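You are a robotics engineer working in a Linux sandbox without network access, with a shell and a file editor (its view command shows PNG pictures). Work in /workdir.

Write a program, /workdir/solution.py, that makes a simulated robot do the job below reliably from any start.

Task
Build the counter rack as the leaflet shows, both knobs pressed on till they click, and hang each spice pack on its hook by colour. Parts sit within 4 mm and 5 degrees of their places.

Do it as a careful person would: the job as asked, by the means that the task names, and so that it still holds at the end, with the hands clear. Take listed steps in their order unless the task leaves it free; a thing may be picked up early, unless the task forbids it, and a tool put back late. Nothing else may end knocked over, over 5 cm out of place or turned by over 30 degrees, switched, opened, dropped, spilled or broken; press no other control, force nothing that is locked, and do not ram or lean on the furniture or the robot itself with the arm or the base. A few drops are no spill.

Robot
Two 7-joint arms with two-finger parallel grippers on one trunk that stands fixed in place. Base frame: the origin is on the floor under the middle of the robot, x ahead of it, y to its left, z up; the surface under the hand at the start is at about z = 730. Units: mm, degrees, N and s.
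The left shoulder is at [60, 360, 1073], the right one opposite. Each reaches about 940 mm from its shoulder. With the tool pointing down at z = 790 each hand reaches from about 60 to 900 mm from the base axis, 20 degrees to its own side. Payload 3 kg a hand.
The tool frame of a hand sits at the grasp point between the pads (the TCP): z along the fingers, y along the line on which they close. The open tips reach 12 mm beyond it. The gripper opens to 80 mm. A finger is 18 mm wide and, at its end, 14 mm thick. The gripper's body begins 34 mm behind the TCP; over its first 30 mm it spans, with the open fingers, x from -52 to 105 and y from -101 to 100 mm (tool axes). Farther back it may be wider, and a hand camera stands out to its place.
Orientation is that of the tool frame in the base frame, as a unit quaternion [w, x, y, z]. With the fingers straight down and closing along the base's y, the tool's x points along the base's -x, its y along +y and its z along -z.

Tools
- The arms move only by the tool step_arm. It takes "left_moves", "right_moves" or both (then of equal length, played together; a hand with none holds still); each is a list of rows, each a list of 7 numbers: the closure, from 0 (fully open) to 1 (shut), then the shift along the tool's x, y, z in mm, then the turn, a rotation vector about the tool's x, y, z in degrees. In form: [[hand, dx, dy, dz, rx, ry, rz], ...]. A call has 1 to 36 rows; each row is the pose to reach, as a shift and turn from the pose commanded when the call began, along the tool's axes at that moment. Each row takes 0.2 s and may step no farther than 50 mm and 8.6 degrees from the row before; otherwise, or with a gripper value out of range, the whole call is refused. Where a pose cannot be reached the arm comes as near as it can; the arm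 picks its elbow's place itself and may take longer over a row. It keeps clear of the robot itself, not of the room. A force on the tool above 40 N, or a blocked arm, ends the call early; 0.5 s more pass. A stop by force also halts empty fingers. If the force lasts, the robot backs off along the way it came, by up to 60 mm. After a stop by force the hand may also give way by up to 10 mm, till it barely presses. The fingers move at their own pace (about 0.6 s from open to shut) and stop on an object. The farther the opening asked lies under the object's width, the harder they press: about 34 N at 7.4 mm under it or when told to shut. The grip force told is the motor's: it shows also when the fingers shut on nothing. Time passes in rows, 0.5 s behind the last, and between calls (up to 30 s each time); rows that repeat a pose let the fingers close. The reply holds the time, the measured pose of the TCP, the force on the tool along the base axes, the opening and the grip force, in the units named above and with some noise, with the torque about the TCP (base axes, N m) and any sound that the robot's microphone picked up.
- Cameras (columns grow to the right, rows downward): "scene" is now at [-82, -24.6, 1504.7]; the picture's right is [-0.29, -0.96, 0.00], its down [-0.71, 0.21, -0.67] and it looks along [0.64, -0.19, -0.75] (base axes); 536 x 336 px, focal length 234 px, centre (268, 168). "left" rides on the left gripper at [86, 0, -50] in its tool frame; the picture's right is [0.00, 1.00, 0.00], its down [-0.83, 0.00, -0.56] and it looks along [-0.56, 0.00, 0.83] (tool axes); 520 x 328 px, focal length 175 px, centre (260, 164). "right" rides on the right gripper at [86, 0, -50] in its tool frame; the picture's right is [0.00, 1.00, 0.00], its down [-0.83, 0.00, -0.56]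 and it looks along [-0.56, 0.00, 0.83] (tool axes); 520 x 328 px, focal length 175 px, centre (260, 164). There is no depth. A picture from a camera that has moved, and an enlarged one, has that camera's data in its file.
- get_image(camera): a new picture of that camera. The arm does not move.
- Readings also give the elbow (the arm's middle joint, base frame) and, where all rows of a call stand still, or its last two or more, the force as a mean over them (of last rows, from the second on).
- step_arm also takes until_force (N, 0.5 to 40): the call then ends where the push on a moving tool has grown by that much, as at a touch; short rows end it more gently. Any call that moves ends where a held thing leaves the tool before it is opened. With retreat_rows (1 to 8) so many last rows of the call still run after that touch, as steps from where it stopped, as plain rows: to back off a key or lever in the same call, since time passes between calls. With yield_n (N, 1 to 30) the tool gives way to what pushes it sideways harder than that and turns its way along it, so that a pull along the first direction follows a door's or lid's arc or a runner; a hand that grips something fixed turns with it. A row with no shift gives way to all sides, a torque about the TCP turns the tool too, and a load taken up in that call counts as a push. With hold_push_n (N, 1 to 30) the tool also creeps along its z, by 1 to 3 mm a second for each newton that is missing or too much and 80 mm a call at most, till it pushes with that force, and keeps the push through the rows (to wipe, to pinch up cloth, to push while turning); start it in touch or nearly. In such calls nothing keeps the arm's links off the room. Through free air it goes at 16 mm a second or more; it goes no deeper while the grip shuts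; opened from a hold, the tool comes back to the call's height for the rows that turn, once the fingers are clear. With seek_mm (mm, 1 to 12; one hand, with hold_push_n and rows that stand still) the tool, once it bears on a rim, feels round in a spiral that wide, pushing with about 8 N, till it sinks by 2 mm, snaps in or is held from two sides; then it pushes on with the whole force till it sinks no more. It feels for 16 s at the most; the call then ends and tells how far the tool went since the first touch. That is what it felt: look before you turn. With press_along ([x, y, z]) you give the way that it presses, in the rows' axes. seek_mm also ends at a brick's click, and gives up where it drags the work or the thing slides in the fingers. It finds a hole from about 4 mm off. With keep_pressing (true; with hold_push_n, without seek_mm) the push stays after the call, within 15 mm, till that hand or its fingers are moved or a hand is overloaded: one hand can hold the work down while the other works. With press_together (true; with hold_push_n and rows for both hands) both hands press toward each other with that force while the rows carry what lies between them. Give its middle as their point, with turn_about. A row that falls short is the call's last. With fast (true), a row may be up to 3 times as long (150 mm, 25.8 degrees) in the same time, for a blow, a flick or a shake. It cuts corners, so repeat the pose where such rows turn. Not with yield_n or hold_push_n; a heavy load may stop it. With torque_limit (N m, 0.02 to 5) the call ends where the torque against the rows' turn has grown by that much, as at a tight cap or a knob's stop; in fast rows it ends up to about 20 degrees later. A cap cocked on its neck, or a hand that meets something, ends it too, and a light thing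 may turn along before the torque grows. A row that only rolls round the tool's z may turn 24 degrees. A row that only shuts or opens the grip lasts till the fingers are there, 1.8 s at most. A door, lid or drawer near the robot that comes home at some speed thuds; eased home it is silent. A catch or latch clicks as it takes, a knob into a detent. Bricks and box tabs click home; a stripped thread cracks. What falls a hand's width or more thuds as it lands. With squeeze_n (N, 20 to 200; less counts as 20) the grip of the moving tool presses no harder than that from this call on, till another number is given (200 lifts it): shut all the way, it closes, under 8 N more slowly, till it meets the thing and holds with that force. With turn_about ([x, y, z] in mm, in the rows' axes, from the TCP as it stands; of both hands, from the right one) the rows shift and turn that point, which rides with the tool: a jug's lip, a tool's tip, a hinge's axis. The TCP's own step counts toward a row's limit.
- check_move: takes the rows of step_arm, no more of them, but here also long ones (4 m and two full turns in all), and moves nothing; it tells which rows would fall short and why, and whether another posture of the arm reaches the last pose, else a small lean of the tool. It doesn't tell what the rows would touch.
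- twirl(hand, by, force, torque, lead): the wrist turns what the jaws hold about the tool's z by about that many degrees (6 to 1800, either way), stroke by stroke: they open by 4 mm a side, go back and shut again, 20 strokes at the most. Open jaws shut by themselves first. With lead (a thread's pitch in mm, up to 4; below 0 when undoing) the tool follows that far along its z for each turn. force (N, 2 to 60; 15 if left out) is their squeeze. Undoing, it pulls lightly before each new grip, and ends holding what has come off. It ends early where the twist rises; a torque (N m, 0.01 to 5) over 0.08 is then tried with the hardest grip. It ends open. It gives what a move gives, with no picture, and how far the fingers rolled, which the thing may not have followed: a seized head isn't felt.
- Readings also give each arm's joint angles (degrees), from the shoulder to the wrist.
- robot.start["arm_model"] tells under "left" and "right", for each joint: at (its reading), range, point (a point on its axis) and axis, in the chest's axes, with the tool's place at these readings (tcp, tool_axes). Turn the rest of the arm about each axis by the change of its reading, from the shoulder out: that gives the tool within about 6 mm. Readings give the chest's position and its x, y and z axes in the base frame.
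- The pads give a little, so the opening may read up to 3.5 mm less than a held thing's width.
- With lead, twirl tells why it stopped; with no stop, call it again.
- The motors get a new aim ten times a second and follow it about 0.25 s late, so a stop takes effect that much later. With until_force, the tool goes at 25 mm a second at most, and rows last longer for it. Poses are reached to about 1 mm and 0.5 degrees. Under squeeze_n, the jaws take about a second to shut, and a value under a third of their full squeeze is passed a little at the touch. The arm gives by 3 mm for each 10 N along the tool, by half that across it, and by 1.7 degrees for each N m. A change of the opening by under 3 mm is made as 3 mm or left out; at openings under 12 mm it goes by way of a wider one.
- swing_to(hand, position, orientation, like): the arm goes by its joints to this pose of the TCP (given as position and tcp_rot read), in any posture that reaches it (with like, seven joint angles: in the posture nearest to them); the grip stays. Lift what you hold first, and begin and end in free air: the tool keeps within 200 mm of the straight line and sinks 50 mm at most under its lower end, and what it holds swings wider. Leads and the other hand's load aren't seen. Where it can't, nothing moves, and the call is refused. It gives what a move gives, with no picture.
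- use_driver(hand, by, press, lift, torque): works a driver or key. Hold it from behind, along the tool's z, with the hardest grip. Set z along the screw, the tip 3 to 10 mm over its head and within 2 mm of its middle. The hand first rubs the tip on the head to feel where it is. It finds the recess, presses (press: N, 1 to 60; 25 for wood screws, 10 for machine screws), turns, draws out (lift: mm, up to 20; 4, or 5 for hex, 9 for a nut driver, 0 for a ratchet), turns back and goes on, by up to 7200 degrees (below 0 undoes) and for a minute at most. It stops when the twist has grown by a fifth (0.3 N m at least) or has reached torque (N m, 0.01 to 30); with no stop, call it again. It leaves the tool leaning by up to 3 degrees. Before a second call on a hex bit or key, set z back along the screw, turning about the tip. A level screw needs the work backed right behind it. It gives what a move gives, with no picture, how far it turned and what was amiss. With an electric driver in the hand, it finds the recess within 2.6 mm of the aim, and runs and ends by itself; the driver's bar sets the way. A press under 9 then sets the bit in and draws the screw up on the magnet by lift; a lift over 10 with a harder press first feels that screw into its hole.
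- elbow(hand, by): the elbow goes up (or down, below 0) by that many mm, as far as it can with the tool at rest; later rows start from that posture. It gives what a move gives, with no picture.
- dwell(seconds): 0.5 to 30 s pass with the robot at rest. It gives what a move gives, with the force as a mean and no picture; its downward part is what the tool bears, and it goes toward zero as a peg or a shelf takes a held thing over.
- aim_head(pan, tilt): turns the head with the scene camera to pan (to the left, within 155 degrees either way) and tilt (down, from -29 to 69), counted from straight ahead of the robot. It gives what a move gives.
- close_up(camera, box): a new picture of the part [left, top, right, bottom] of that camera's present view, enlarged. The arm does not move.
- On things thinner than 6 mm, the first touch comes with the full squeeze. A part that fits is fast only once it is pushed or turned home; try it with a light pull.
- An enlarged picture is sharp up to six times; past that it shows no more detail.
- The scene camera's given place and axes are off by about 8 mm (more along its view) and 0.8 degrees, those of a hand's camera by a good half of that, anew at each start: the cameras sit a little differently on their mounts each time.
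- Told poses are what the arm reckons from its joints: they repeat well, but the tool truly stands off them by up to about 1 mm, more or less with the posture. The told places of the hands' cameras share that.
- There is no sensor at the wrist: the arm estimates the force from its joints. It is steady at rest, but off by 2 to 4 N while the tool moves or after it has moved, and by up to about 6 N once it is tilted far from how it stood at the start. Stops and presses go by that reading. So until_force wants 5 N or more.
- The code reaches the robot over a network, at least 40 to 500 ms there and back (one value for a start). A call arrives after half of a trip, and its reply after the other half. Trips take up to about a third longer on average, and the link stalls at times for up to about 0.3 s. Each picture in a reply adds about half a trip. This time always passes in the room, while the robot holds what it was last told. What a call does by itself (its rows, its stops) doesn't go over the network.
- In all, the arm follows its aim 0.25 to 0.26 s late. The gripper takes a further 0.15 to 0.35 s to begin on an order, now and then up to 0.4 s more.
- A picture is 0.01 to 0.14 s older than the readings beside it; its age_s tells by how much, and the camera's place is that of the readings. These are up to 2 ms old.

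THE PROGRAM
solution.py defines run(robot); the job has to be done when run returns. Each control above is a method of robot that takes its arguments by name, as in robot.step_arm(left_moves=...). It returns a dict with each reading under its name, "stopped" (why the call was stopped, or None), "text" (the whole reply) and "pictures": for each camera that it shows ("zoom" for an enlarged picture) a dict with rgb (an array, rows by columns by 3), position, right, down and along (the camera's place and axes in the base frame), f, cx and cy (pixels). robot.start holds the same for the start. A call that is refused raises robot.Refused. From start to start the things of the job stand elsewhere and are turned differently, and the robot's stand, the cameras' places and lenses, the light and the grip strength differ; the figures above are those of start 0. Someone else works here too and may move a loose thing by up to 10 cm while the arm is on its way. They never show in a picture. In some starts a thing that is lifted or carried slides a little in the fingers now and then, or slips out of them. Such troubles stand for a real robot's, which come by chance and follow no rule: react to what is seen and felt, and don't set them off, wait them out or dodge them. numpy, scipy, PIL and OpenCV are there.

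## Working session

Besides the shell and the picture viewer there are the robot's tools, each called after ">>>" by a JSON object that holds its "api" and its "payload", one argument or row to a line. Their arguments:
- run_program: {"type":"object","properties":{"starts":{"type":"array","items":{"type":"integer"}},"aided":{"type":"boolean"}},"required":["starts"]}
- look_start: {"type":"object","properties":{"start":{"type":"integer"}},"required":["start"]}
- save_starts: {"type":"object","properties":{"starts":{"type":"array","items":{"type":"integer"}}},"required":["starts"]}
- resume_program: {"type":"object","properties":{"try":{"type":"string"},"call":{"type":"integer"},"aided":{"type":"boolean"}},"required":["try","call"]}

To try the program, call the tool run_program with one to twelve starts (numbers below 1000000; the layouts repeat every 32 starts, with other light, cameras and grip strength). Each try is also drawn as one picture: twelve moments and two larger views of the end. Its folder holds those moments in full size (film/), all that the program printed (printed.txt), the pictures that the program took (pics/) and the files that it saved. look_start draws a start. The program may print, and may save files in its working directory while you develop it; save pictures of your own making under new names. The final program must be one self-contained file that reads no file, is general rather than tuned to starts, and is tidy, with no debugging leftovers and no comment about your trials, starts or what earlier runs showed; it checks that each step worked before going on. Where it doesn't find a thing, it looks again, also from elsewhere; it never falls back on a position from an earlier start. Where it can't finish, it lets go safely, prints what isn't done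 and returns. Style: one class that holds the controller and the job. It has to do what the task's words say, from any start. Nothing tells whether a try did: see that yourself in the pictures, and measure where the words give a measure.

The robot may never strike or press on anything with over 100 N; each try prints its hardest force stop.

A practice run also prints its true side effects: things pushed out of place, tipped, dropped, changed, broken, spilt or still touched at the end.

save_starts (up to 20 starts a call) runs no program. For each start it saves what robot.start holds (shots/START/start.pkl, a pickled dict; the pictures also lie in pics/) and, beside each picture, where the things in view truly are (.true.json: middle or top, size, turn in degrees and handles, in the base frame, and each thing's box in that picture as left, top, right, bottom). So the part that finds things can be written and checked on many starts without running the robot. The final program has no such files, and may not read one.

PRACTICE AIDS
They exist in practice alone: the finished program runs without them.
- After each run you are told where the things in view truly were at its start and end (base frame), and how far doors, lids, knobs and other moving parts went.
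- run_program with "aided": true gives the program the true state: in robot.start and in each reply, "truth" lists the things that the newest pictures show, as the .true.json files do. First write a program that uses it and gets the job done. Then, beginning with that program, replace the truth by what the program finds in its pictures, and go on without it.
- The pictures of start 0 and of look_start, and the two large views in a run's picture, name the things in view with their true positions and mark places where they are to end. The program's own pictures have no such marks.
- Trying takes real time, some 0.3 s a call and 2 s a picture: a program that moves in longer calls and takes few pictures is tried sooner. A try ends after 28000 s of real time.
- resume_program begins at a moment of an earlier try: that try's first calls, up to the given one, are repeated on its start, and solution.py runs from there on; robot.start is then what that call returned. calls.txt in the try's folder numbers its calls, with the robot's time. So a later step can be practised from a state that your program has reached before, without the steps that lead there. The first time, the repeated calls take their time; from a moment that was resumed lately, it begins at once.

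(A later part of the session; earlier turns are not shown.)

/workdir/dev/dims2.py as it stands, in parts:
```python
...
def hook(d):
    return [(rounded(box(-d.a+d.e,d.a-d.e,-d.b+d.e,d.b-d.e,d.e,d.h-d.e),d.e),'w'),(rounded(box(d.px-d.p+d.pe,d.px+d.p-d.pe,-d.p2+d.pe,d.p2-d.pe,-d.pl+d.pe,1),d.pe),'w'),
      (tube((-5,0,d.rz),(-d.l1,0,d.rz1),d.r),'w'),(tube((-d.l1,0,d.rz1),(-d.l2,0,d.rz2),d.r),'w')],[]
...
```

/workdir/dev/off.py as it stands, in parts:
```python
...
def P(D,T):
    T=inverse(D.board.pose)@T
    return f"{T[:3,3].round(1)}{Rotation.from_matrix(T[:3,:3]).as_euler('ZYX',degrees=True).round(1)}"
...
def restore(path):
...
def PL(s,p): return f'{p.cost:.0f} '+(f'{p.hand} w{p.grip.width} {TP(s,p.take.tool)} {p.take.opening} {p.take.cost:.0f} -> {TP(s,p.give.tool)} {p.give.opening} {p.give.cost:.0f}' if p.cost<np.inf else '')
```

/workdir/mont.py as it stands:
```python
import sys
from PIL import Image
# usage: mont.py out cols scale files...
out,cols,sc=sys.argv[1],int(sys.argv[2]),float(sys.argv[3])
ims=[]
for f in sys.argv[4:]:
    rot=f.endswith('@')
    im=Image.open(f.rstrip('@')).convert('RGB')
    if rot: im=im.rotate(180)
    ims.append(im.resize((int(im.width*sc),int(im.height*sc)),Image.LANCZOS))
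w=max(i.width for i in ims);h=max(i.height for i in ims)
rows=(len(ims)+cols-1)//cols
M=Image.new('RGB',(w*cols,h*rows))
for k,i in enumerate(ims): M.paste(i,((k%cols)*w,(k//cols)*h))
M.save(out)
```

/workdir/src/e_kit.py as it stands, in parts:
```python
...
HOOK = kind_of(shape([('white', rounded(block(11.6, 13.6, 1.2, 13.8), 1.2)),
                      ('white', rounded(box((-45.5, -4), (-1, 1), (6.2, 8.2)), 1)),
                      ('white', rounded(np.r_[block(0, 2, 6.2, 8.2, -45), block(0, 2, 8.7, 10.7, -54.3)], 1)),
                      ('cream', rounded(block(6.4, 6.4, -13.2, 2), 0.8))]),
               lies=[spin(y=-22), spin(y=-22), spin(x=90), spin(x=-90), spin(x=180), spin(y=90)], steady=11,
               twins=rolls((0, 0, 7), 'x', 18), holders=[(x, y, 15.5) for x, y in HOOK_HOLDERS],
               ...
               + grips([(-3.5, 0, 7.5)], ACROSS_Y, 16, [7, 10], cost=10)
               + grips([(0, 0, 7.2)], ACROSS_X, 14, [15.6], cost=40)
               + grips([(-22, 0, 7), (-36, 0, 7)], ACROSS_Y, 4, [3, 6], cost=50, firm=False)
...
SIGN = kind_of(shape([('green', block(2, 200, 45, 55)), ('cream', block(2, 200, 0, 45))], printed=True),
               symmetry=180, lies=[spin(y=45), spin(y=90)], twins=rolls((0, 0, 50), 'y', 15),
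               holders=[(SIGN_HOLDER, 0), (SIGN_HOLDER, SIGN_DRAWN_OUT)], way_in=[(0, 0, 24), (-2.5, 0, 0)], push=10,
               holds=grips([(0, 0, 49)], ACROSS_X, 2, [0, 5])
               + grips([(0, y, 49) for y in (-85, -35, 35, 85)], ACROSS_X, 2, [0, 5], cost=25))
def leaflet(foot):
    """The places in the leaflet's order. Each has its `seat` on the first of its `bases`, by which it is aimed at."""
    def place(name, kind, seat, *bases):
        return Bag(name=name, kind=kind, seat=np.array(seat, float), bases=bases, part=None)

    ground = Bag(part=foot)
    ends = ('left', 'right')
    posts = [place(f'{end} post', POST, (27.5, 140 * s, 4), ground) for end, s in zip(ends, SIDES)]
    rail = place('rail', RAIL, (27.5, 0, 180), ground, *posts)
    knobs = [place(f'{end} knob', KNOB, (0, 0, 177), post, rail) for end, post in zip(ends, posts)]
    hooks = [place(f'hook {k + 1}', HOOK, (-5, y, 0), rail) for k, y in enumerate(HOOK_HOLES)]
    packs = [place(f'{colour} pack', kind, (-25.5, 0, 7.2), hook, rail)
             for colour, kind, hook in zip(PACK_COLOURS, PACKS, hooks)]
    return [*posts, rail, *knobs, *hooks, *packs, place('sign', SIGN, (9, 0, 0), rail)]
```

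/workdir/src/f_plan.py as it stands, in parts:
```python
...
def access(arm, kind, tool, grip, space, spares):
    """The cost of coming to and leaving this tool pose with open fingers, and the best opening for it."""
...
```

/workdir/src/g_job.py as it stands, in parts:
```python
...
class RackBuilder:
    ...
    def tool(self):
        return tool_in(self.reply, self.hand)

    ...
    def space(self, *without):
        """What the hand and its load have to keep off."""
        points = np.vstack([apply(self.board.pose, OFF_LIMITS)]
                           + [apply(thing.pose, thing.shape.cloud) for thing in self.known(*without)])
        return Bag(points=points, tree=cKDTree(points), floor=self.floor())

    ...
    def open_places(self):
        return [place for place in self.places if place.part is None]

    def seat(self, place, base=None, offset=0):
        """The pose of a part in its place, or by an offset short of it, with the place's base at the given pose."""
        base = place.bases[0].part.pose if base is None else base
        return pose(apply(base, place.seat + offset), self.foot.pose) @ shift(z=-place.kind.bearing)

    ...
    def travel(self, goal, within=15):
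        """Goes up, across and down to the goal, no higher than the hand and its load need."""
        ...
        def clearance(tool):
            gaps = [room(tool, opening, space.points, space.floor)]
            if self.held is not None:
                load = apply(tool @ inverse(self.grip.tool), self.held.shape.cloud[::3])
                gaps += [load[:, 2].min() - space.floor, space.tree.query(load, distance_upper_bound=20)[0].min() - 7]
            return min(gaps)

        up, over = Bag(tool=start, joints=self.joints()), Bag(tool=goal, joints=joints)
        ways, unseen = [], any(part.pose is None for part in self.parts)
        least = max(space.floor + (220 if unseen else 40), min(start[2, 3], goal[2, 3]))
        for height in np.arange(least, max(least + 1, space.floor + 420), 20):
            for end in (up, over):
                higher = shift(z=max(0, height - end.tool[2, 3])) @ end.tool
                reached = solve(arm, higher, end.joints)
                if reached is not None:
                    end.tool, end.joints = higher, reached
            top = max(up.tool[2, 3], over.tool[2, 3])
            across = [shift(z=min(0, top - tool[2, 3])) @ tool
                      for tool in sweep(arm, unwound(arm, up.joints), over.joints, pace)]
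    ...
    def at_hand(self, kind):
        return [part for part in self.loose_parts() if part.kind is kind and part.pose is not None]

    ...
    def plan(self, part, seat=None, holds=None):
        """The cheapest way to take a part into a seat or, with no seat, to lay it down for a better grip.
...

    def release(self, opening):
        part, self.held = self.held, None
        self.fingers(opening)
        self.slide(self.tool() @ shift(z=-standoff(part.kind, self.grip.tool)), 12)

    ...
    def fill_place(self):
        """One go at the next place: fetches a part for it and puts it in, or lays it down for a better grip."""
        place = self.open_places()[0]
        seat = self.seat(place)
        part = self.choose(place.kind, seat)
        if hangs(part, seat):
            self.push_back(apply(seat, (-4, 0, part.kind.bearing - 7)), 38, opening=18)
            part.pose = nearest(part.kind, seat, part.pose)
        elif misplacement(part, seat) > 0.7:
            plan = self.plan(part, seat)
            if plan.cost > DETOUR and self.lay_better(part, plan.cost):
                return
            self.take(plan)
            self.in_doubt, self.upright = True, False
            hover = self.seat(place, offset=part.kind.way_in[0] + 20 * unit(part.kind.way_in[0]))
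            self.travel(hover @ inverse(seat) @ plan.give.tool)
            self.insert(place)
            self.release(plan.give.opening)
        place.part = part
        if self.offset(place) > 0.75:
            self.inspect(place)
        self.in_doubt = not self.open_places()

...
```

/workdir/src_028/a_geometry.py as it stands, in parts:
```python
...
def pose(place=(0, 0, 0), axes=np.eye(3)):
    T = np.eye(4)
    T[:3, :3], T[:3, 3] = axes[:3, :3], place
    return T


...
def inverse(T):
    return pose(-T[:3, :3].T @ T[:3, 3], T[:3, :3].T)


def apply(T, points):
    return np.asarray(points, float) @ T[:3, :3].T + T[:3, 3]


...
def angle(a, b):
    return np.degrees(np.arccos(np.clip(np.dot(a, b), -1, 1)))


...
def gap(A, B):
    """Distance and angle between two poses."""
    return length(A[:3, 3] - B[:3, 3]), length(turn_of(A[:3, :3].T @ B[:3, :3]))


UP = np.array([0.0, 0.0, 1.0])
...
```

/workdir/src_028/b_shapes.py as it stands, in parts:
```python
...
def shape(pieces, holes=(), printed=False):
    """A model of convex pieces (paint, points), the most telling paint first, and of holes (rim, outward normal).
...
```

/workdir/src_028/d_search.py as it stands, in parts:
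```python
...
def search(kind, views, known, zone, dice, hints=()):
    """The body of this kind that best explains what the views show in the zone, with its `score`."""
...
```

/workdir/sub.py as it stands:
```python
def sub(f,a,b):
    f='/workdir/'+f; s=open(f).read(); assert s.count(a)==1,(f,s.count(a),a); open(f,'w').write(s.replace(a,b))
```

```bash
cd /workdir && for r in 032_start30 031_start96 031_start103 032_start29; do echo == $r; grep -A14 "===== .*post" runs/$r/log.txt | grep "plan\|hand" | cut -c1-150; done; echo; grep -h "plan seat.* w 14" runs/028*/log.txt runs/029*/log.txt runs/03*/log.txt | sed 's/.*->//' | grep -o "l\[[^]]*\]" | tr -d 'l[]' | awk '{a=sqrt($1*$1+$2*$2); c[int(a/15+.5)*15]++} END{for(k in c) print k, c[k]}'; for r in 031_start108 031_start103 032_start26; do echo == $r; grep -A22 "===== hook" runs/$r/log.txt | grep "=====\|plan\|hand\|grip\|press" | cut -c1-150; done
```

```text
== 032_start30
 753 c87 plan seat 15 0.4s right w 14 [ 72.2 214.7 156.7] y72 l[ 0. -0.] 32 5 -> [ 27.5 140.  161. ] y161 l[0. 0.] 24 10
 795 c99   measure d010 0.89 [89, 86, 77] 2 hand [-3.2  0.4  1.2  0.2  0.6 -0. ] base [ 0.1  0.  -0.3  0.1 -0.   0. ]
 808 c102   measure d011 0.91 [91, 87, 79] 2 hand [ 0.3 -0.  -0.2 -0.1  0.1 -0. ] base [-0.7 -0.  -1.8  0.1 -0.1 -0.1]
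 837 c108     step_arm  stopped in row 6 (right hand): the force on the tool changed by as muc  [-1.1, 0.4, 2.6] [ 29.7 139.7 160.9] y161 l[0. 1.]
 865 c117 plan seat 17 0.5s right w 14 [  72.8 -214.7  157.1] y-22 l[-0. -0.] 32 7 -> [  27.5 -140.   161. ] y146 l[0. 0.] 24 10
 901 c127   measure d015 0.90 [90, 90, 77] 2 hand [-0.3  0.1 -0.3  0.2  0.4 -0.1] base [-0.4  0.3  0.1  0.1  0.   0. ]
 913 c131   measure d016 0.89 [89, 86, 78] 2 hand [ 0.3 -0.  -0.2 -0.  -0.  -0.2] base [-0.5 -0.1 -0.2  0.   0.1 -0. ]
 934 c133     step_arm  stopped in row 6 (right hand): the force on the tool changed by as muc  [0.6, -0.5, 0.2] [  27.8 -139.9  160.9] y146 l[-0.  0.
== 031_start96
 560 c87 plan seat 15 0.5s right w 14 [ 72.5 214.6 157.1] y89 l[ 0. -0.] 32 5 -> [ 27.5 140.  161. ] y164 l[0. 0.] 24 10
 590 c98   measure d010 0.88 [86, 88, 76] 2 hand [-2.7  0.3  0.7  0.1  0.6  0.2] base [-0.2 -0.2 -0.1 -0.  -0.  -0.1]
 599 c101   measure d011 0.90 [89, 82, 80] 2 hand [ 1.4 -0.1 -0.9  0.  -0.3  0.1] base [-0.8 -0.1 -0.9 -0.  -0.  -0.1]
 617 c104     step_arm  stopped in row 6 (right hand): the force on the tool changed by as muc  [0.0, 0.6, 2.7] [ 29.3 140.3 160.6] y164 l[-0.  0.]
 643 c113 plan seat 16 0.6s right w 14 [  72.4 -215.   156.9] y-1 l[-0. -0.] 32 6 -> [  27.5 -140.   161. ] y149 l[0. 0.] 24 10
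 670 c123   measure d015 0.87 [87, 87, 76] 2 hand [-0.6  0.1 -0.8  0.4  0.7  0.1] base [-0.9 -0.  -0.   0.   0.  -0. ]
 679 c126   measure d016 0.88 [86, 88, 78] 2 hand [ 0.8 -0.1 -0.4 -0.1 -0.2 -0. ] base [-0.4 -0.1  0.2 -0.   0.  -0.2]
 694 c128     step_arm  stopped in row 6 (right hand): the force on the tool changed by as muc  [1.0, -0.9, 1.9] [  27.8 -140.8  160.4] y149 l[0. 1.]
== 031_start103
 574 c86 plan seat 21 0.6s right w 14 [ 72.3 214.8 157.4] y-59 l[-0. -0.] 32 10 -> [ 27.5 140.  161. ] y172 l[0. 0.] 24 11
 611 c98   measure d010 0.84 [84, 84, 80] 2 hand [-2.4  0.5  1.2  0.   0.9  0.6] base [-0.1 -0.6 -0.5  0.1 -0.1 -0.1]
 622 c104   measure d011 0.88 [86, 88, 75] 2 hand [-0.2  0.1  0.1  0.1  0.2 -0.2] base [-0.8 -0.4 -1.   0.1 -0.  -0.1]
 640 c106     step_arm  stopped in row 6 (right hand): the force on the tool changed by as muc  [0.6, 0.8, 2.5] [ 30.2 140.1 161.2] y171 l[0. 1.]
 658 c115 plan seat 17 0.6s right w 14 [  71.7 -214.3  157.4] y78 l[ 0. -0.] 32 7 -> [  27.5 -140.   161. ] y142 l[0. 0.] 24 10
 684 c126   measure d015 0.91 [90, 90, 79] 2 hand [-1.5  0.7 -0.4  0.3  0.7 -0.1] base [-0.8  0.4 -0.4  0.  -0.  -0.1]
 697 c131   measure d016 0.89 [89, 89, 80] 2 hand [ 0.2 -0.  -0.1  0.  -0.1 -0.4] base [-1.   0.2 -0.4 -0.  -0.  -0.1]
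 713 c134     step_arm  stopped in row 6 (right hand): the force on the tool changed by as muc  [1.0, 1.1, 2.3] [  28.8 -140.2  160.5] y143 l[0. 1.]
== 032_start29
 602 c68 plan seat 16 0.8s right w 14 [ 72.6 214.4 157.1] y41 l[ 0. -0.] 32 6 -> [ 27.5 140.  161. ] y170 l[0. 0.] 24 10
 646 c80   measure d008 0.88 [88, 77, 75] 2 hand [-0.9  0.2 -0.2  0.   0.2  0. ] base [-0.5 -0.5 -0.9  0.1 -0.1 -0.1]
 660 c84   measure d009 0.87 [87, 84, 78] 2 hand [-0.4  0.   0.2  0.   0.1 -0.1] base [-0.1 -0.5 -1.2  0.2 -0.2 -0. ]
 678 c86     step_arm  stopped in row 6 (right hand): the force on the tool changed by as muc  [-0.8, -0.8, 1.0] [ 29.2 139.9 160.9] y169 l[-0.  0.]
 711 c95 plan seat 17 0.4s right w 14 [  70.8 -215.2  157.5] y-16 l[-0. -0.] 32 7 -> [  27.5 -140.   161. ] y155 l[0. 0.] 24 10
 749 c105   measure d013 0.88 [87, 86, 75] 2 hand [ 0.3  0.2 -1.   0.3  0.7 -0.1] base [ 0.1 -0.8  0.5  0.1  0.  -0.1]
 760 c108   measure d014 0.91 [91, 91, 83] 2 hand [ 0.8 -0.1  4.  -0.  -0.4  0.3] base [-0.7 -0.9  0.6  0.1  0.1 -0. ]
 768 c111   measure d015 0.90 [89, 84, 82] 2 hand [-0.2  0.   0.2  0.   0.1 -0.2] base [-0.  -0.3  0.4  0.2  0.1 -0. ]
 788 c114     step_arm  stopped in row 6 (right hand): the force on the tool changed by as muc  [0.1, -0.7, 0.9] [  27.4 -140.   166.5] y154 l[0. 1.]

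0 141
15 18
30 25
45 4
== 031_start108
 914 c213 ===== hook 1
 935 c219 plan seat 163 1.4s right w 14 [  7.1 232.7  36. ] y90 l[-28.  -0.] 32 31 -> [ 23.2 104.2 201.2] y90 l[-30.  -0.] 24 92
 951 c224   grip 13.1 [-0.9, 0.5, 2.8] [ 41.  56. -21.  82. -11.  58. -56.]
 962 c226   measure d035 0.95 [94, 94, 77] 1 hand [ 1.2 -0.3  0.2 -0.1 -0.6  0.3] base [-0.4  0.2 -0.8  0.   0.   0. ]
 967 c228   measure d036 0.94 [93, 94, 84] 1 hand [ 0.3 -0.1 -0.1 -0.2 -0.3 -0.1] base [-0.4  0.1 -2.   0.   0.  -0.1]
 983 c233     step_arm  stopped in row 17 (right hand): the force on the tool changed by as mu  [-2.4, -0.2, 3.4] [ 22.4 105.4 199.7] y90 l[-31.  -0.]
 983 c233   press True 6.0 from [-0.4 -0.2 17.2] to [-0.  -0.2  1.2] [-2.4, -0.2, 3.4]
 988 c236 ===== hook 2
1006 c241 plan seat 93 1.4s right w 14 [-86.  242.6  35.5] y169 l[ 3. -0.] 32 41 -> [ 23.1  32.4 203.1] y90 l[ 0. -0.] 24 12
1021 c247   grip 12.9 [-2.4, -1.5, 7.5] [  27.   35.   -5.  117.   10.   27. -156.]
1038 c251   measure d040 0.88 [87, 86, 88] 2 hand [-0.4 -0.5  1.8 -0.9 -0.8  0.3] base [-0.7  0.5 -0.8 -0.   0.  -0. ]
1047 c255   measure d041 0.88 [88, 88, 88] 2 hand [-0.  -0.1  0.  -0.3 -0.2 -0.3] base [-0.7  0.6 -0.8  0.   0.  -0.1]
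1061 c260     step_arm  stopped in row 19 (right hand): the force on the tool changed by as mu  [-2.1, -1.1, 3.4] [ 21.9  32.1 204.5] y90 l[-1. -1.]
1061 c260   press True 6.0 from [ 0.3  0.2 16.8] to [ 0.1 -0.4  0.3] [-2.1, -1.1, 3.4]
1068 c264 ===== hook 3
1088 c271 plan seat 97 1.5s right w 14 [ -9.1 303.3  35.5] y-177 l[ 2. -0.] 32 45 -> [ 23.  -31.6 203. ] y90 l[ 0. -0.] 24 12
1107 c277   grip 13.1 [-1.4, 0.8, 4.8] [  -3.   54.   32.   90.  -34.   45. -140.]
1123 c281   measure d045 0.53 [48, 57, 52] 2 hand [ 0.4 -1.2 -0.3  0.1 -1.2 -0.3] base [-0.5 -0.1 -0.1 -0.1  0.  -0.1]
1138 c287   measure d046 0.65 [57, 65, 56] 2 hand [-2.4  0.7  6.2  0.6  8.8  0.9] base [-0.7 -0.3 -0.2 -0.1  0.  -0.1]
1149 c293   measure d047 0.58 [58, 57, 54] 2 hand [ 0.4  0.1 -4.5  1.7 -6.   0.9] base [-0.6  0.1 -0.4 -0.   0.  -0.1]
1160 c299   measure d048 0.74 [74, 62, 71] 2 hand [ 1.2  0.3 -0.6  1.6 -1.3  0. ] base [-0.4  0.1 -0.3 -0.1  0.  -0.1]
1177 c304     step_arm  stopped in row 18 (right hand): the force on the tool changed by as mu  [-1.4, -1.4, 2.9] [ 22.8 -33.  203.9] y91 l[0. 4.]
1177 c304   press True 6.0 from [ 0.4  0.2 16.9] to [ 0.5 -0.5  0.8] [-1.4, -1.4, 2.9]
1183 c308 ===== hook 4
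1204 c314 plan seat 71 1.5s right w 14 [-131.1  357.8   34.9] y-30 l[-20.  12.] 32 18 -> [ 22.9 -95.6 202.8] y90 l[ 0. -0.] 24 12
1227 c321   grip 12.9 [-1.6, 0.2, 3.1] [ 68.  54. -39.  94.  25.  64.  52.]
1246 c325   measure d052 0.88 [87, 87, 54] 2 hand [-0.4 -0.6 -0.6  0.7  0.9 -0.2] base [-0.5  0.4 -0.3 -0.   0.  -0.1]
1258 c331   measure d053 0.90 [89, 90, 63] 2 hand [-0.1  0.2  0.1  0.3 -0.4  0.2] base [-0.7  0.7 -0.8 -0.1  0.  -0.1]
1273 c336     step_arm  stopped in row 19 (right hand): the force on the tool changed by as mu  [-1.2, -0.8, 2.9] [ 23.  -95.2 202.1] y90 l[1. 1.]
1273 c336   press True 6.0 from [-0.1  0.2 17.8] to [1.1 0.1 0.6] [-1.2, -0.8, 2.9]
1279 c340 ===== green pack
1293 c346 plan seat 53 0.5s right w 2.4 [ -86.9 -258.8  123.9] y90 l[ 0. -0.] 20.4 9 -> [ -1.3  78.2 196.7] y90 l[ 0. -0.] 12.4 44
1306 c353   grip 2.1 [-2.9, 0.3, 2.4] [ -28.   28.    1.  111.   -0.   42. -118.]
1326 c357   measure d057 0.71 [71, 58, 58] 2 hand [-2.2 -0.4 -0.6 -0.1 -0.  -0.1] base [-0.   0.3 -1.7 -0.5  0.6  0.4]
1333 c360   measure d058 0.73 [72, 62, 62] 2 hand [-0.1  0.1 -0.7  0.   0.1  0.1] base [-0.1  0.1 -1.8 -0.3  0.4  0.5]
== 031_start103
1038 c223 ===== hook 1
1054 c228 plan seat 168 1.7s right w 14 [  8.2 232.4  36.5] y90 l[-30.   0.] 32 34 -> [ 23.9 104.2 200.2] y90 l[-30.   0.] 24 94
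1071 c234   grip 13.0 [2.6, 1.8, 2.3] [ 56.  38. -15. 111. -15.  54. -37.]
1081 c236   measure d035 0.75 [75, 70, 68] 1 hand [-0.9  0.7  2.   0.8  0.9 -0.2] base [-0.7  0.3 -0.6  0.  -0.  -0. ]
1089 c241   measure d036 0.77 [74, 77, 57] 1 hand [-0.4  0.4 -1.   1.2  2.6  0. ] base [-0.6  0.7 -0.7 -0.  -0.   0.1]
1097 c246   measure d037 0.80 [78, 80, 78] 1 hand [-1.7  0.1  0.2  0.2  4.6  0.1] base [-0.8  0.6 -0.   0.   0.   0.1]
1105 c251   measure d038 0.86 [86, 84, 85] 1 hand [-0.3  0.  -0.  -0.   1.  -0. ] base [-0.8  0.5  0.4  0.  -0.   0. ]
1116 c256     step_arm  stopped in row 7 (right hand): the force on the tool changed by as muc  [-0.1, 1.0, 1.6] [ 24.5 102.9 215. ] y89 l[-21.   2.]
1116 c256   press False 6.0 from [ 0.   0.6 17. ] to [ 0.2  0.6 12. ] [-0.1, 1.0, 1.6]
1119 c258   measure d039 0.88 [88, 84, 86] 1 hand [-0.2 -0.  -0.1  0.1  0.8  0.1] base [-0.8  0.5  0.2  0.1  0.  -0. ]
1125 c260     step_arm  stopped in row 7 (right hand): the force on the tool changed by as muc  [0.6, 2.3, 2.1] [ 24.8 102.1 214.7] y89 l[-20.   2.]
1125 c260   press False 6.6000000000000005 from [ 0.3  0.  17.1] to [ 0.5  0.  11.9] [0.6, 2.3, 2.1]
1130 c262   measure d040 0.92 [92, 92, 67] 1 hand [-0.8  0.1  0.   0.1  2.4  0.1] base [-0.7  0.5  0.1  0.  -0.   0. ]
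1138 c266     step_arm  stopped in row 8 (right hand): the force on the tool changed by as muc  [0.7, 0.7, 2.1] [ 25.1 102.5 215.3] y89 l[-18.   2.]
1138 c266   press False 7.199999999999999 from [-0.2  0.2 17. ] to [ 0.7  0.1 12.3] [0.7, 0.7, 2.1]
1143 c268   measure d041 0.91 [88, 91, 73] 1 hand [-2.2 -0.1  0.1 -0.   6.8  0.1] base [-0.8  0.4  0.2  0.  -0.  -0. ]
1151 c273   measure d042 0.89 [88, 89, 83] 1 hand [-0.5 -0.  -0.1  0.1  2.3  0.3] base [-0.7  0.2  0.6 -0.   0.  -0.1]
1162 c278     step_arm  stopped in row 10 (right hand): the force on the tool changed by as mu  [-0.3, 1.5, 1.8] [ 25.3  97.6 215.6] y89 l[-9.  2.]
1162 c278   press False 7.800000000000001 from [ 0.2  0.  17.4] to [ 1.   0.3 11.7] [-0.3, 1.5, 1.8]
1166 c280   measure d043 0.85 [78, 79, 65] 1 hand [  6.8  -0.3   0.7  -0.7 -19.6  -0.5] base [-0.5  0.4  0.4 -0.  -0.   0. ]
1198 c294 ===== hook 2
1215 c299 plan seat 77 1.5s right w 16 [-80.3 279.6  30.2] y-180 l[-1.  1.] 34 22 -> [ 20.1  32.4 194. ] y-180 l[ 0. -0.] 26 46
1233 c307   grip 15.2 [0.7, 1.8, 1.5] [  58.   28.  -10.  135.   14.   17. -144.]
1251 c311   measure d048 0.86 [86, 84, 85] 2 hand [-1.2  0.5 -0.   0.7  0.1  0.2] base [-0.3 -0.2  0.1 -0.  -0.  -0. ]
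1264 c317   measure d049 0.86 [86, 86, 70] 2 hand [-0.2  0.1  0.1  0.3 -0.  -0. ] base [-0.3 -0.2  0.   0.  -0.   0. ]
1280 c322     step_arm  stopped in row 18 (right hand): the force on the tool changed by as mu  [-0.3, 2.4, 0.7] [ 21.5  32.7 194.5] y-180 l[-1. -0.]
1280 c322   press True 6.0 from [ 0.3  0.1 17.3] to [ 0.3 -0.2  0.3] [-0.3, 2.4, 0.7]
1286 c326 ===== hook 3
1298 c331 plan seat 83 0.6s right w 14 [ -3.1 306.   35.6] y-69 l[-8. 20.] 32 32 -> [ 23.2 -31.6 202.3] y90 l[0. 0.] 24 12
1318 c338   grip 12.8 [1.0, 2.3, 0.7] [ 81.  58. -49.  96.  48.  75.  82.]
1340 c342   measure d053 0.89 [89, 88, 88] 2 hand [-2.   0.8  0.1  0.2  2.1 -0.4] base [-0.3  0.7  0.5 -0.  -0.   0.1]
1349 c348   measure d054 0.89 [89, 89, 89] 2 hand [ 0.1  0.4 -0.  -0.1 -0.4  0. ] base [-0.4  0.6  0.4 -0.  -0.   0.1]
1361 c353     step_arm  stopped in row 17 (right hand): the force on the tool changed by as mu  [-0.5, 1.3, 2.2] [ 23.6 -32.8 202.9] y89 l[ 2. -0.]
1361 c353   press True 6.0 from [ 0.6 -0.3 16.9] to [-0.4  0.   0.1] [-0.5, 1.3, 2.2]
1367 c357 ===== hook 4
1390 c363 plan seat 79 1.9s right w 16 [-51.8 353.9  26.4] y-177 l[  1. -22.] 34 25 -> [ 19.4 -95.6 194. ] y-180 l[ 0. -0.] 26 44
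1406 c371   grip 15.0 [-0.5, 2.5, 0.1] [ 62.  36. -16. 123. -53.  10. -81.]
1428 c375   measure d058 0.85 [84, 85, 84] 2 hand [-0.2  0.7  0.2 -0.2 -0.3  0.2] base [-0.4 -0.   0.7  0.  -0.   0.1]
1443 c381   measure d059 0.88 [87, 87, 88] 2 hand [-0.3 -0.3  0.2 -0.4 -0.  -0.1] base [-0.  -0.1  0.1 -0.  -0.   0.1]
1455 c383     step_arm  stopped in row 18 (right hand): the force on the tool changed by as mu  [0.3, 2.5, 2.2] [ 20.  -96.4 194.7] y-180 l[ 1. -0.]
1455 c383   press True 6.0 from [ 0.1  0.2 16.8] to [ 0.1 -1.1  0.2] [0.3, 2.5, 2.2]
1462 c387 ===== green pack
1481 c393 plan seat 51 0.7s right w 2.4 [ -88.5 -258.4  124.6] y90 l[-1. -0.] 20.4 11 -> [ -1.2  77.8 196. ] y90 l[-0.  0.] 12.4 40
1495 c399   grip 1.8 [-0.3, 1.9, 1.1] [ -30.   -1.    3.  158.    0.   23. -118.]
1518 c403   measure d063 0.73 [73, 72, 73] 2 hand [-3.1  1.2  2.3  0.6  2.8  0.6] base [ 0.   1.  -0.5  0.4 -1.6 -0.1]
1531 c406   measure d064 0.73 [69, 73, 56] 2 hand [ 0.3 -0.5  0.3 -0.5 -1.1 -0.5] base [-0.2  1.1 -0.1 -0.4 -0.9  0.4]
== 032_start26
1220 c204 ===== hook 1
1242 c210 plan seat 164 1.9s right w 14 [  7.6 233.1  37.2] y90 l[-29.  -0.] 32 30 -> [ 22.9 103.5 201.1] y90 l[-30.   0.] 24 94
1263 c217   grip 13.1 [-0.8, 0.4, 0.5] [ 32.  54.   2.  78. -29.  67. -40.]
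1274 c219   measure d033 0.89 [89, 84, 80] 1 hand [-1.1  0.1  0.2  0.9  0.6 -0.4] base [-0.3 -0.2 -1.1  0.  -0.   0. ]
1283 c223   measure d034 0.88 [86, 88, 75] 1 hand [-0.3 -0.1 -0.  -0.2  0.8 -0.4] base [-0.3  0.2 -0.5  0.  -0.  -0. ]
1295 c225     step_arm  stopped in row 19 (right hand): the force on the tool changed by as mu  [0.5, -0.6, 2.2] [ 23.  102.7 200.9] y89 l[-28.   1.]
1295 c225   press True 6.0 from [-0.1  0.2 17. ] to [ 0.6  0.2 -0.6] [0.5, -0.6, 2.2]
1302 c229 ===== hook 2
1327 c234 plan seat 108 2.2s right w 14 [ 93.4 295.3  36.3] y-165 l[ 3. -0.] 32 40 -> [ 22.9  31.7 203.2] y90 l[0. 0.] 24 28
1351 c241   grip 13.4 [-1.4, -1.6, 3.3] [  14.   70.   26.   55.  -26.   59. -157.]
1377 c245   measure d038 0.59 [56, 57, 59] 2 hand [ 1.1 -1.   8.6  1.6 -4.3  0.2] base [-0.8 -0.3 -0.1  0.  -0.  -0.1]
1392 c251   measure d039 0.60 [60, 60, 59] 2 hand [-0.7  0.8 -0.2  0.6  4.2  1.5] base [-0.9 -0.3  0.2 -0.   0.1 -0.2]
1407 c257   measure d040 0.66 [57, 66, 59] 2 hand [-6.3  0.2  0.5 -0.1 16.2  1.2] base [-1.1 -0.6 -0.1 -0.  -0.  -0.2]
1421 c262   measure d041 0.61 [59, 61, 60] 2 hand [-0.6 -0.7  0.7  0.2  1.8  0.8] base [-0.8 -0.1 -0.5  0.   0.  -0.1]
1436 c267     step_arm  stopped in row 15 (right hand): the force on the tool changed by as mu  [-0.3, 1.5, 0.9] [ 23.   25.3 214.9] y93 l[18.  3.]
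1436 c267   press False 6.0 from [-0.5 -1.3 16.5] to [ 1.1 -0.4  4.7] [-0.3, 1.5, 0.9]
1445 c270   measure d042 0.46 [57, 60, 61] 2 hand [ 16.6  -1.1 -10.3  -1.7 -14.8  -3.8] base [-1.1  0.3 -1.1  0.   0.  -0.1]
1461 c275   measure d043 0.58 [59, 52, 38] 1 hand [-12.6   0.5   3.4  -0.5  -2.6   0.4] base [-0.7  0.7 -0.4 -0.  -0.1 -0.1]
1479 c281   measure d044 0.87 [70, 84, 87] 2 hand [ 0.4  1.4  0.2  3.8 -0.5 -0.3] base [-0.8  0.1 -0.3  0.  -0.  -0.1]
1494 c287   measure d045 0.88 [88, 88, 88] 2 hand [ 0.4  0.2 -0.2  0.6 -0.5  0.8] base [-0.7  0.3 -0.4  0.   0.  -0.1]
1512 c292     step_arm  stopped in row 19 (right hand): the force on the tool changed by as mu  [0.3, -0.7, 0.9] [ 23.6  31.4 204.1] y91 l[-0.  5.]
1512 c292   press True 6.6000000000000005 from [ 0.3 -0.2 17.3] to [ 0.5  0.1 -0.1] [0.3, -0.7, 0.9]
1519 c296 ===== hook 3
1541 c302 plan seat 81 2.1s right w 16 [-21.6 333.5  24.8] y-68 l[22.  8.] 34 28 -> [ 19.5 -32.3 194.8] y-180 l[-0. -0.] 26 43
1556 c308   grip 15.4 [-0.2, 0.3, 0.6] [27. 51.  7. 89. 28. 40. 77.]
1592 c313   measure d049 0.88 [88, 87, 88] 2 hand [ 1.9  0.3 -1.5  0.2 -1.2  0.6] base [-0.1  0.8 -0.2 -0.1 -0.1 -0.2]
1607 c319   measure d050 0.89 [89, 88, 88] 2 hand [ 0.2 -0.1 -0.2 -0.5  0.2 -0.2] base [ 0.2  0.8 -0.4 -0.   0.  -0.1]
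1623 c324     step_arm  stopped in row 18 (right hand): the force on the tool changed by as mu  [0.4, 0.9, 2.3] [ 17.5 -30.9 192.9] y-180 l[ 0. -1.]
1623 c324   press True 6.0 from [-0.3 -0.1 16.9] to [-0.2  0.5  0.2] [0.4, 0.9, 2.3]
1632 c328 ===== hook 4
1654 c333 plan seat 79 2.4s right w 14 [-65.5 390.7  35.2] y159 l[ 9. -3.] 32 27 -> [ 23.1 -96.3 203. ] y90 l[0. 0.] 24 12
1676 c339   grip 13.4 [-0.5, 1.9, -0.4] [  22.   50.   21.   95.  -23.   30. -105.]
1696 c343   measure d054 0.40 [40, 53, 54] 2 hand [-1.3 -0.5 -1.2 -0.5  3.3 -0. ] base [-0.9  0.1 -0.1  0.1  0.  -0. ]
1708 c349   measure d055 0.53 [45, 48, 47] 2 hand [-0.6  0.1 -0.   3.8 -0.9 -0.2] base [-0.9 -0.  -0.4 -0.  -0.1 -0.1]
1717 c352   measure d056 0.58 [58, 52, 53] 2 hand [-1.3  0.3  0.7  0.5  1.9  0.8] base [-0.8 -0.2 -0.5 -0.1  0.  -0.2]
1731 c357     step_arm  stopped in row 9 (right hand): the force on the tool changed by as muc  [-2.5, -0.5, 2.0] [ 24.2 -98.7 216.5] y90 l[1. 4.]
1731 c357   press False 6.0 from [ 0.8 -0.3 16.8] to [ 1.5 -0.3 13.4] [-2.5, -0.5, 2.0]
1738 c360   measure d057 0.66 [66, 69, 60] 2 hand [ 0.1  0.  -0.4  1.2  0.6  0.6] base [-0.9 -0.  -0.5 -0.1  0.1 -0.1]
1751 c365     step_arm  stopped in row 7 (right hand): the force on the tool changed by as muc  [0.2, 0.7, 2.3] [ 23.5 -98.5 218.4] y91 l[1. 6.]
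1751 c365   press False 6.6000000000000005 from [-0.3 -0.9 17.8] to [ 0.9 -0.3 15.7] [0.2, 0.7, 2.3]
1759 c368   measure d058 0.90 [88, 72, 68] 2 hand [ 1.2 -0.6  1.8 -6.1 -1.4 -0.6] base [-0.7  0.3 -0.6 -0.1  0.  -0.1]
1774 c374   measure d059 0.89 [89, 88, 78] 2 hand [-0.3 -0.2  0.2 -0.1  0.2 -0.1] base [-0.8  0.6 -0.5 -0.  -0.  -0.1]
1793 c378     step_arm  stopped in row 19 (right hand): the force on the tool changed by as mu  [-0.6, 0.9, 0.5] [ 23.1 -95.8 204.7] y90 l[ 0. -1.]
1793 c378   press True 7.199999999999999 from [ 0.   0.  17.1] to [ 1.1 -0.2 -0. ] [-0.6, 0.9, 0.5]
1802 c382 ===== green pack
```

```bash
cd /workdir && python mont.py /tmp/a.png 1 1 runs/032_start26/d038_measure.jpg runs/032_start26/d054_measure.jpg runs/032_start26/d059_measure.jpg runs/032_start26/d049_measure.jpg
```

```text
(no output)
```

View /tmp/a.png

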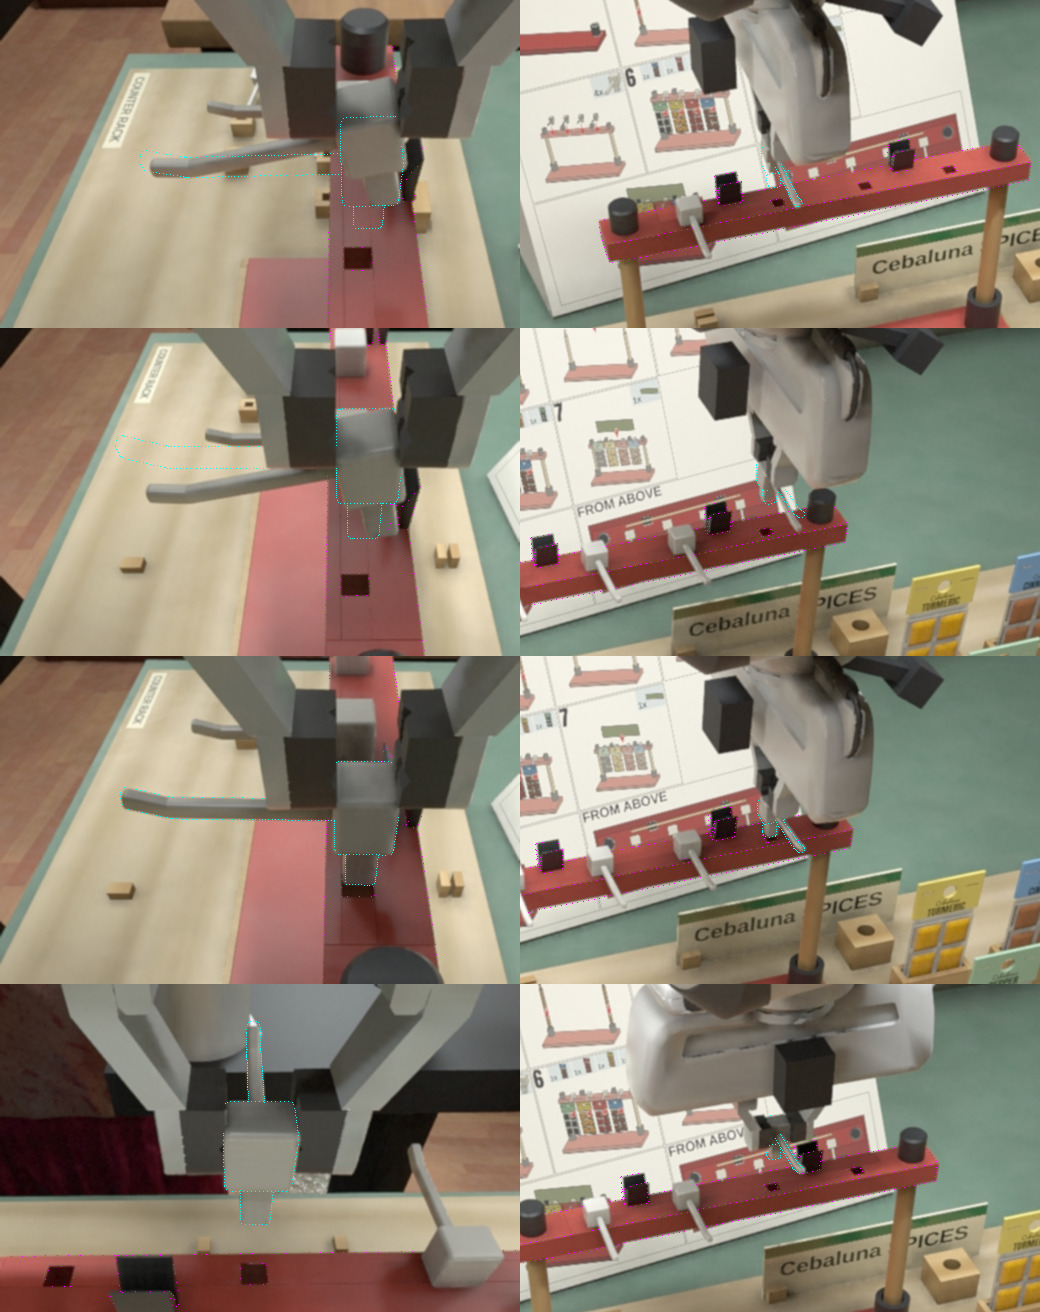

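```bash
cd /workdir && cp -r src src_032 && python - <<'EOF'
from sub import sub
sub('src/e_kit.py', "ACROSS_X, 14, [15.6], cost=40)", "ACROSS_X, 14, [15.6], cost=40, firm=False)")
sub('src/e_kit.py', "    return [*posts, rail, *knobs, *hooks, *packs, place('sign', SIGN, (9, 0, 0), rail)]",
 "    inner_first = sorted(hooks, key=lambda hook: abs(hook.seat[1]))\n    return [*posts, rail, *knobs, *inner_first, *packs, place('sign', SIGN, (9, 0, 0), rail)]")
sub('src/g_job.py', """        ways, unseen = [], any(part.pose is None for part in self.parts)
        least = max(space.floor + (220 if unseen else 40), min(start[2, 3], goal[2, 3]))
""", """        ways, unseen = [], max(2 * part.shape.radius * (part.pose is None) for part in self.parts)
        least = max(space.floor + 40 + min(unseen, 180), min(start[2, 3], goal[2, 3]))
""")
sub('src/g_job.py', """    def release(self, opening):""", '''    def carry(self, goal):
        """Takes the held part to the rack. A small one, which would bounce far, is turned low down and in front."""
        kind, (_, y, z) = self.held.kind, apply(inverse(self.board.pose), self.tool()[:3, 3])
        low = pose(apply(self.board.pose, (-110, y, 65)), goal)
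        if kind.shape.radius < 50 and z < 65:
            if access(self.arms[self.hand], kind, low, self.grip, self.space(), spares=[0])[0] < 40:
                self.travel(low)
        self.travel(goal)

    def release(self, opening):''')
sub('src/g_job.py', "self.travel(hover @ inverse(seat) @ plan.give.tool)", "self.carry(hover @ inverse(seat) @ plan.give.tool)")
EOF
cd dev && export PYTHONWARNINGS=ignore && cat > t32.py <<'EOF'
from off import *
import re
for d in sorted(glob.glob('../runs/03[12]_start*'))[int(sys.argv[1])::2]:
    m=[re.search(r'c(\d+) ===== (hook \d)',l) for l in open(d+'/log.txt')]; m=[x for x in m if x][0]
    s=restore(f'{d}/state_{m[1]}.pkl')
    for k in range(4):
        place=s.open_places()[0]; seat=s.seat(place); parts=s.at_hand(HOOK)
        if not parts: break
        part=min(parts,key=lambda part: gap(part.pose, seat)[0] + 2 * angle(part.pose[:3, 2], UP) + 100 * part.tries)
        p=s.plan(part,seat)
        if p.cost>120: print(d[-3:],place.name,P(s,part.pose),PL(s,p))
        if p.cost>200: print('     lay',PL(s,s.plan(part)))
        part.pose=seat; place.part=part
EOF
python t32.py 0 > /tmp/o0 & python t32.py 1 > /tmp/o1; wait; cat /tmp/o0 /tmp/o1
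```

```text
101 hook 2 [  3.7 246.4  15. ][170.8 -20.8  -0.4] inf 
     lay 98 right w14 [ 11.  252.9  34.8] y89 l[-28.  11.] 32 37 -> [-184.9  179.1   34.9] y45 l[-20.  20.] 24 21
101 hook 4 [-118.6  288.7    9. ][ 86.8   2.1 -93.9] inf 
     lay 165 right w14 [-137.5  290.1   18.8] y178 l[ -4. -49.] 32 79 -> [-183.5  380.5   33.8] y-135 l[-25.  25.] 24 46
103 hook 2 [  7.5 225.6  16.3][0.1 2.8 7.8] 195 right w16 [ -0.2 223.4  32.7] y178 l[  7. -27.] 34 50 -> [ 15.1  32.4 195.7] y-180 l[  0. -30.] 26 129
103 hook 1 [-11.1 302.9  14.6][-158.6  -21.3   -0.6] inf 
     lay 62 right w16 [ -7.4 304.1  31.5] y-159 l[-2.  6.] 34 43 -> [-192.   215.7   31.1] y135 l[-11. -11.] 26 13
107 hook 2 [  8.  223.2  16.4][ -0.5   1.2 -15. ] 157 right w16 [  2.3 227.7  33.1] y2 l[-15. -14.] 34 66 -> [ 17.2  32.1 197.1] y0 l[ -0. -15.] 26 74
112 hook 2 [  8.2 225.   15.8][-0.2  1.8  0.5] 198 right w16 [  0.2 224.9  32.2] y180 l[  0. -28.] 34 54 -> [ 15.2  32.2 195.9] y-180 l[  0. -30.] 26 127
115 hook 2 [-47.9 218.1  14.3][178.8  -3.4   1.5] inf 
     lay 38 right w16 [-48.8 218.5  28.7] y179 l[ -2. -12.] 34 26 -> [-175.   185.9   28.2] y90 l[-16.   0.] 26 12
t96 hook 2 [  7.4 225.   16.5][-0.3  1.8  0.4] 208 right w16 [  2.9 224.9  32.9] y180 l[  0. -28.] 34 54 -> [ 18.6  32.  196.1] y-180 l[  0. -30.] 26 148
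     lay 79 right w16 [  2.9 224.9  32.9] y180 l[  0. -28.] 34 54 -> [-185.4  188.3   30.3] y45 l[-20.  20.] 26 20
t96 hook 3 [ 22.4 301.5  15.3][54.7 -5.8  9.2] inf 
     lay 30 right w16 [ 24.5 300.5  29.5] y56 l[-2. 13.] 34 16 -> [-191.4  215.1   28.2] y135 l[-11. -11.] 26 14
t96 hook 1 [-108.8  328.4   15.3][107.3 -25.4   6. ] inf 
     lay 67 right w16 [-106.9  326.5   32. ] y110 l[-5. -0.] 34 40 -> [-157.7  218.4   30.3] y45 l[-20.  20.] 26 21
t20 hook 2 [-15.9 208.6  15.5][-178.4  -22.    -0.8] inf 
     lay 85 right w16 [-17.  208.4  31.6] y-179 l[  1. -23.] 34 43 -> [-156.2  380.    28.7] y45 l[-31.  31.] 26 36
t22 hook 2 [-32.2 212.8  14.3][-155.7   -2.7   -1. ] inf 
     lay 79 right w16 [-36.  210.8  30.7] y-156 l[ 12. -25.] 34 52 -> [-157.8  178.4   30.3] y45 l[-20.  20.] 26 21
t26 hook 2 [  6.4 223.8  16.4][ -0.7   2.2 -12. ] 178 right w16 [ -1.4 226.4  32.6] y-175 l[ -3. -27.] 34 45 -> [ 14.4  31.7 196.5] y-180 l[ -0. -30.] 26 117
t26 hook 3 [ 92.4 303.6  16.2][104.3 -22.9   9.1] inf 
     lay 50 right w16 [ 94.2 301.9  29.9] y109 l[-7. -2.] 34 28 -> [-158.9  217.5   27.7] y45 l[-20.  20.] 26 21
t28 hook 2 [  6.7 223.   16.3][ -0.7   2.6 -15.6] 155 right w16 [  1.4 227.7  33.1] y2 l[-15. -12.] 34 59 -> [ 17.4  31.8 197.2] y-0 l[  0. -15.] 26 80
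t28 hook 1 [ -9.7 396.3  14.4][-125.9  -19.9    0.6] 158 left w16 [ -5.  403.   26.9] y54 l[-16.  11.] 34 16 -> [ 19.9  95.8 194.6] y-180 l[ 0. -0.] 26 42
t30 hook 2 [  7.7 226.7  15.7][ 0.   1.3 13.5] 214 right w16 [ -0.4 224.2  31.8] y173 l[ -0. -28.] 34 68 -> [ 14.5  32.1 195.9] y-180 l[ -0. -30.] 26 130
     lay 94 right w16 [  3.1 224.2  31.7] y173 l[ -0. -28.] 34 69 -> [-185.4  188.3   30.3] y45 l[-20.  20.] 26 20
t30 hook 1 [110.6 288.   13.7][162.  -31.4  -2.9] inf 
     lay 37 right w16 [116.  285.5  26.8] y-19 l[ 8. 15.] 34 23 -> [-190.1  343.6   28.1] y45 l[ 11. -11.] 26 15
102 hook 2 [  7.  227.3  16.5][ 0.7  1.8 16.3] 179 right w16 [ -0.9 223.9  32.5] y173 l[  3. -27.] 34 47 -> [ 14.3  32.4 196.7] y-180 l[ -0. -30.] 26 116
102 hook 4 [-52.  368.5  16.2][114.6 -21.2   0.6] 125 right w16 [-47.8 359.9  31.3] y-65 l[19.  9.] 34 65 -> [ 19.3 -95.6 198.1] y-180 l[-0. -0.] 26 44
106 hook 4 [ 18.4 250.8  11.3][111.7   1.7 107.1] inf 
     lay inf 
108 hook 2 [  7.7 225.1  16.1][-0.3  0.9  0.9] 166 right w16 [ -0.6 224.9  32.4] y179 l[  1. -29.] 34 32 -> [ 14.6  32.4 196.5] y-180 l[  0. -30.] 26 118
108 hook 1 [ -8.5 310.3  15. ][ 92.3 -20.8  -7.7] inf 
     lay 29 right w16 [-10.2 306.9  28.8] y90 l[ 6. -7.] 34 15 -> [-200.9  200.    28.2] y-180 l[  0. -16.] 26 14
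114 hook 4 [-48.2 354.5  15. ][-55.3 -22.5   9.4] 158 right w16 [-55.4 361.5  29.7] y125 l[-18. -14.] 26 100 -> [ 18.8 -95.7 197.5] y-180 l[-0. -0.] 26 42
t79 hook 2 [  8.8 225.1  15.5][-0.3  1.  -0.6] 203 right w16 [  0.5 225.3  31.8] y180 l[ -1. -29.] 34 51 -> [ 14.3  32.5 195.2] y-180 l[ -0. -30.] 26 136
     lay 77 right w16 [  4.  225.3  31.7] y180 l[ -1. -29.] 34 51 -> [-185.4  188.3   30.4] y45 l[-20.  20.] 26 20
t99 hook 2 [-49.  217.4  14.7][-171.8   -3.     1.7] inf 
     lay 63 right w16 [-51.9 217.4  28.4] y-171 l[  2. -27.] 34 41 -> [-158.8  177.4   27.7] y45 l[-20.  20.] 26 22
t21 hook 2 [-13.2 208.   15.1][-36.6 -26.1   4.4] 179 right w16 [-24.4 214.7  27.8] y144 l[-21. -36.] 34 77 -> [ 17.   32.3 197.2] y-180 l[  0. -15.] 26 86
t21 hook 4 [-94.3 371.7  10.2][-155.4    1.   105.4] inf 
     lay 254 right w14 [-99.1 381.7  23.3] y115 l[-14.  -7.] 32 11 -> [-162.9  346.6   23.6] y-135 l[ 0. -0.] 24 203
t23 hook 2 [-41.8 221.3  14.9][-160.6   -3.3   -0.4] inf 
     lay 49 right w16 [-44.4 220.3  28.6] y-161 l[  9. -25.] 34 28 -> [-158.8  177.5   27.7] y45 l[-20.  20.] 26 21
t23 hook 1 [-147.8  292.2   15.2][ 53.2 -21.   -0.1] 140 right w16 [-152.9  285.5   27.4] y53 l[ 17. -13.] 34 14 -> [ 20.1  95.5 194.1] y0 l[ 0. -0.] 26 117
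t23 hook 4 [-50.7 426.9  14.3][-122.9  -30.8   -1.3] inf 
     lay 32 right w16 [-48.3 430.   27.8] y56 l[-0.  1.] 34 6 -> [-158.8  377.5   27.6] y-135 l[-20.  20.] 26 25
t25 hook 2 [  8.  222.7  15.9][ -0.7   1.7 -16.8] 188 right w16 [  0.1 226.2  31.9] y-173 l[ -3. -28.] 34 55 -> [ 14.5  31.8 196.7] y-180 l[  0. -30.] 26 117
t25 hook 3 [-79.5 237.   14.4][101.5 -22.    7.1] inf 
     lay 33 right w16 [-77.5 235.5  28.1] y105 l[-9.  4.] 34 11 -> [-158.7  217.4   27.6] y45 l[-20.  20.] 26 21
t29 hook 2 [ -6.3 226.2  18.4][156.    0.8 -27.5] inf 
     lay 60 right w16 [-10.3 222.1  31.5] y-29 l[  7. -20.] 34 46 -> [-160.2  143.7   28.2] y45 l[ 11. -11.] 26 15
t31 hook 2 [  7.8 225.1  16.5][-0.3  1.2  0.4] 188 right w16 [ -0.4 225.   32.8] y180 l[  0. -29.] 34 48 -> [ 13.7  31.8 196.4] y-180 l[  0. -30.] 26 124
```

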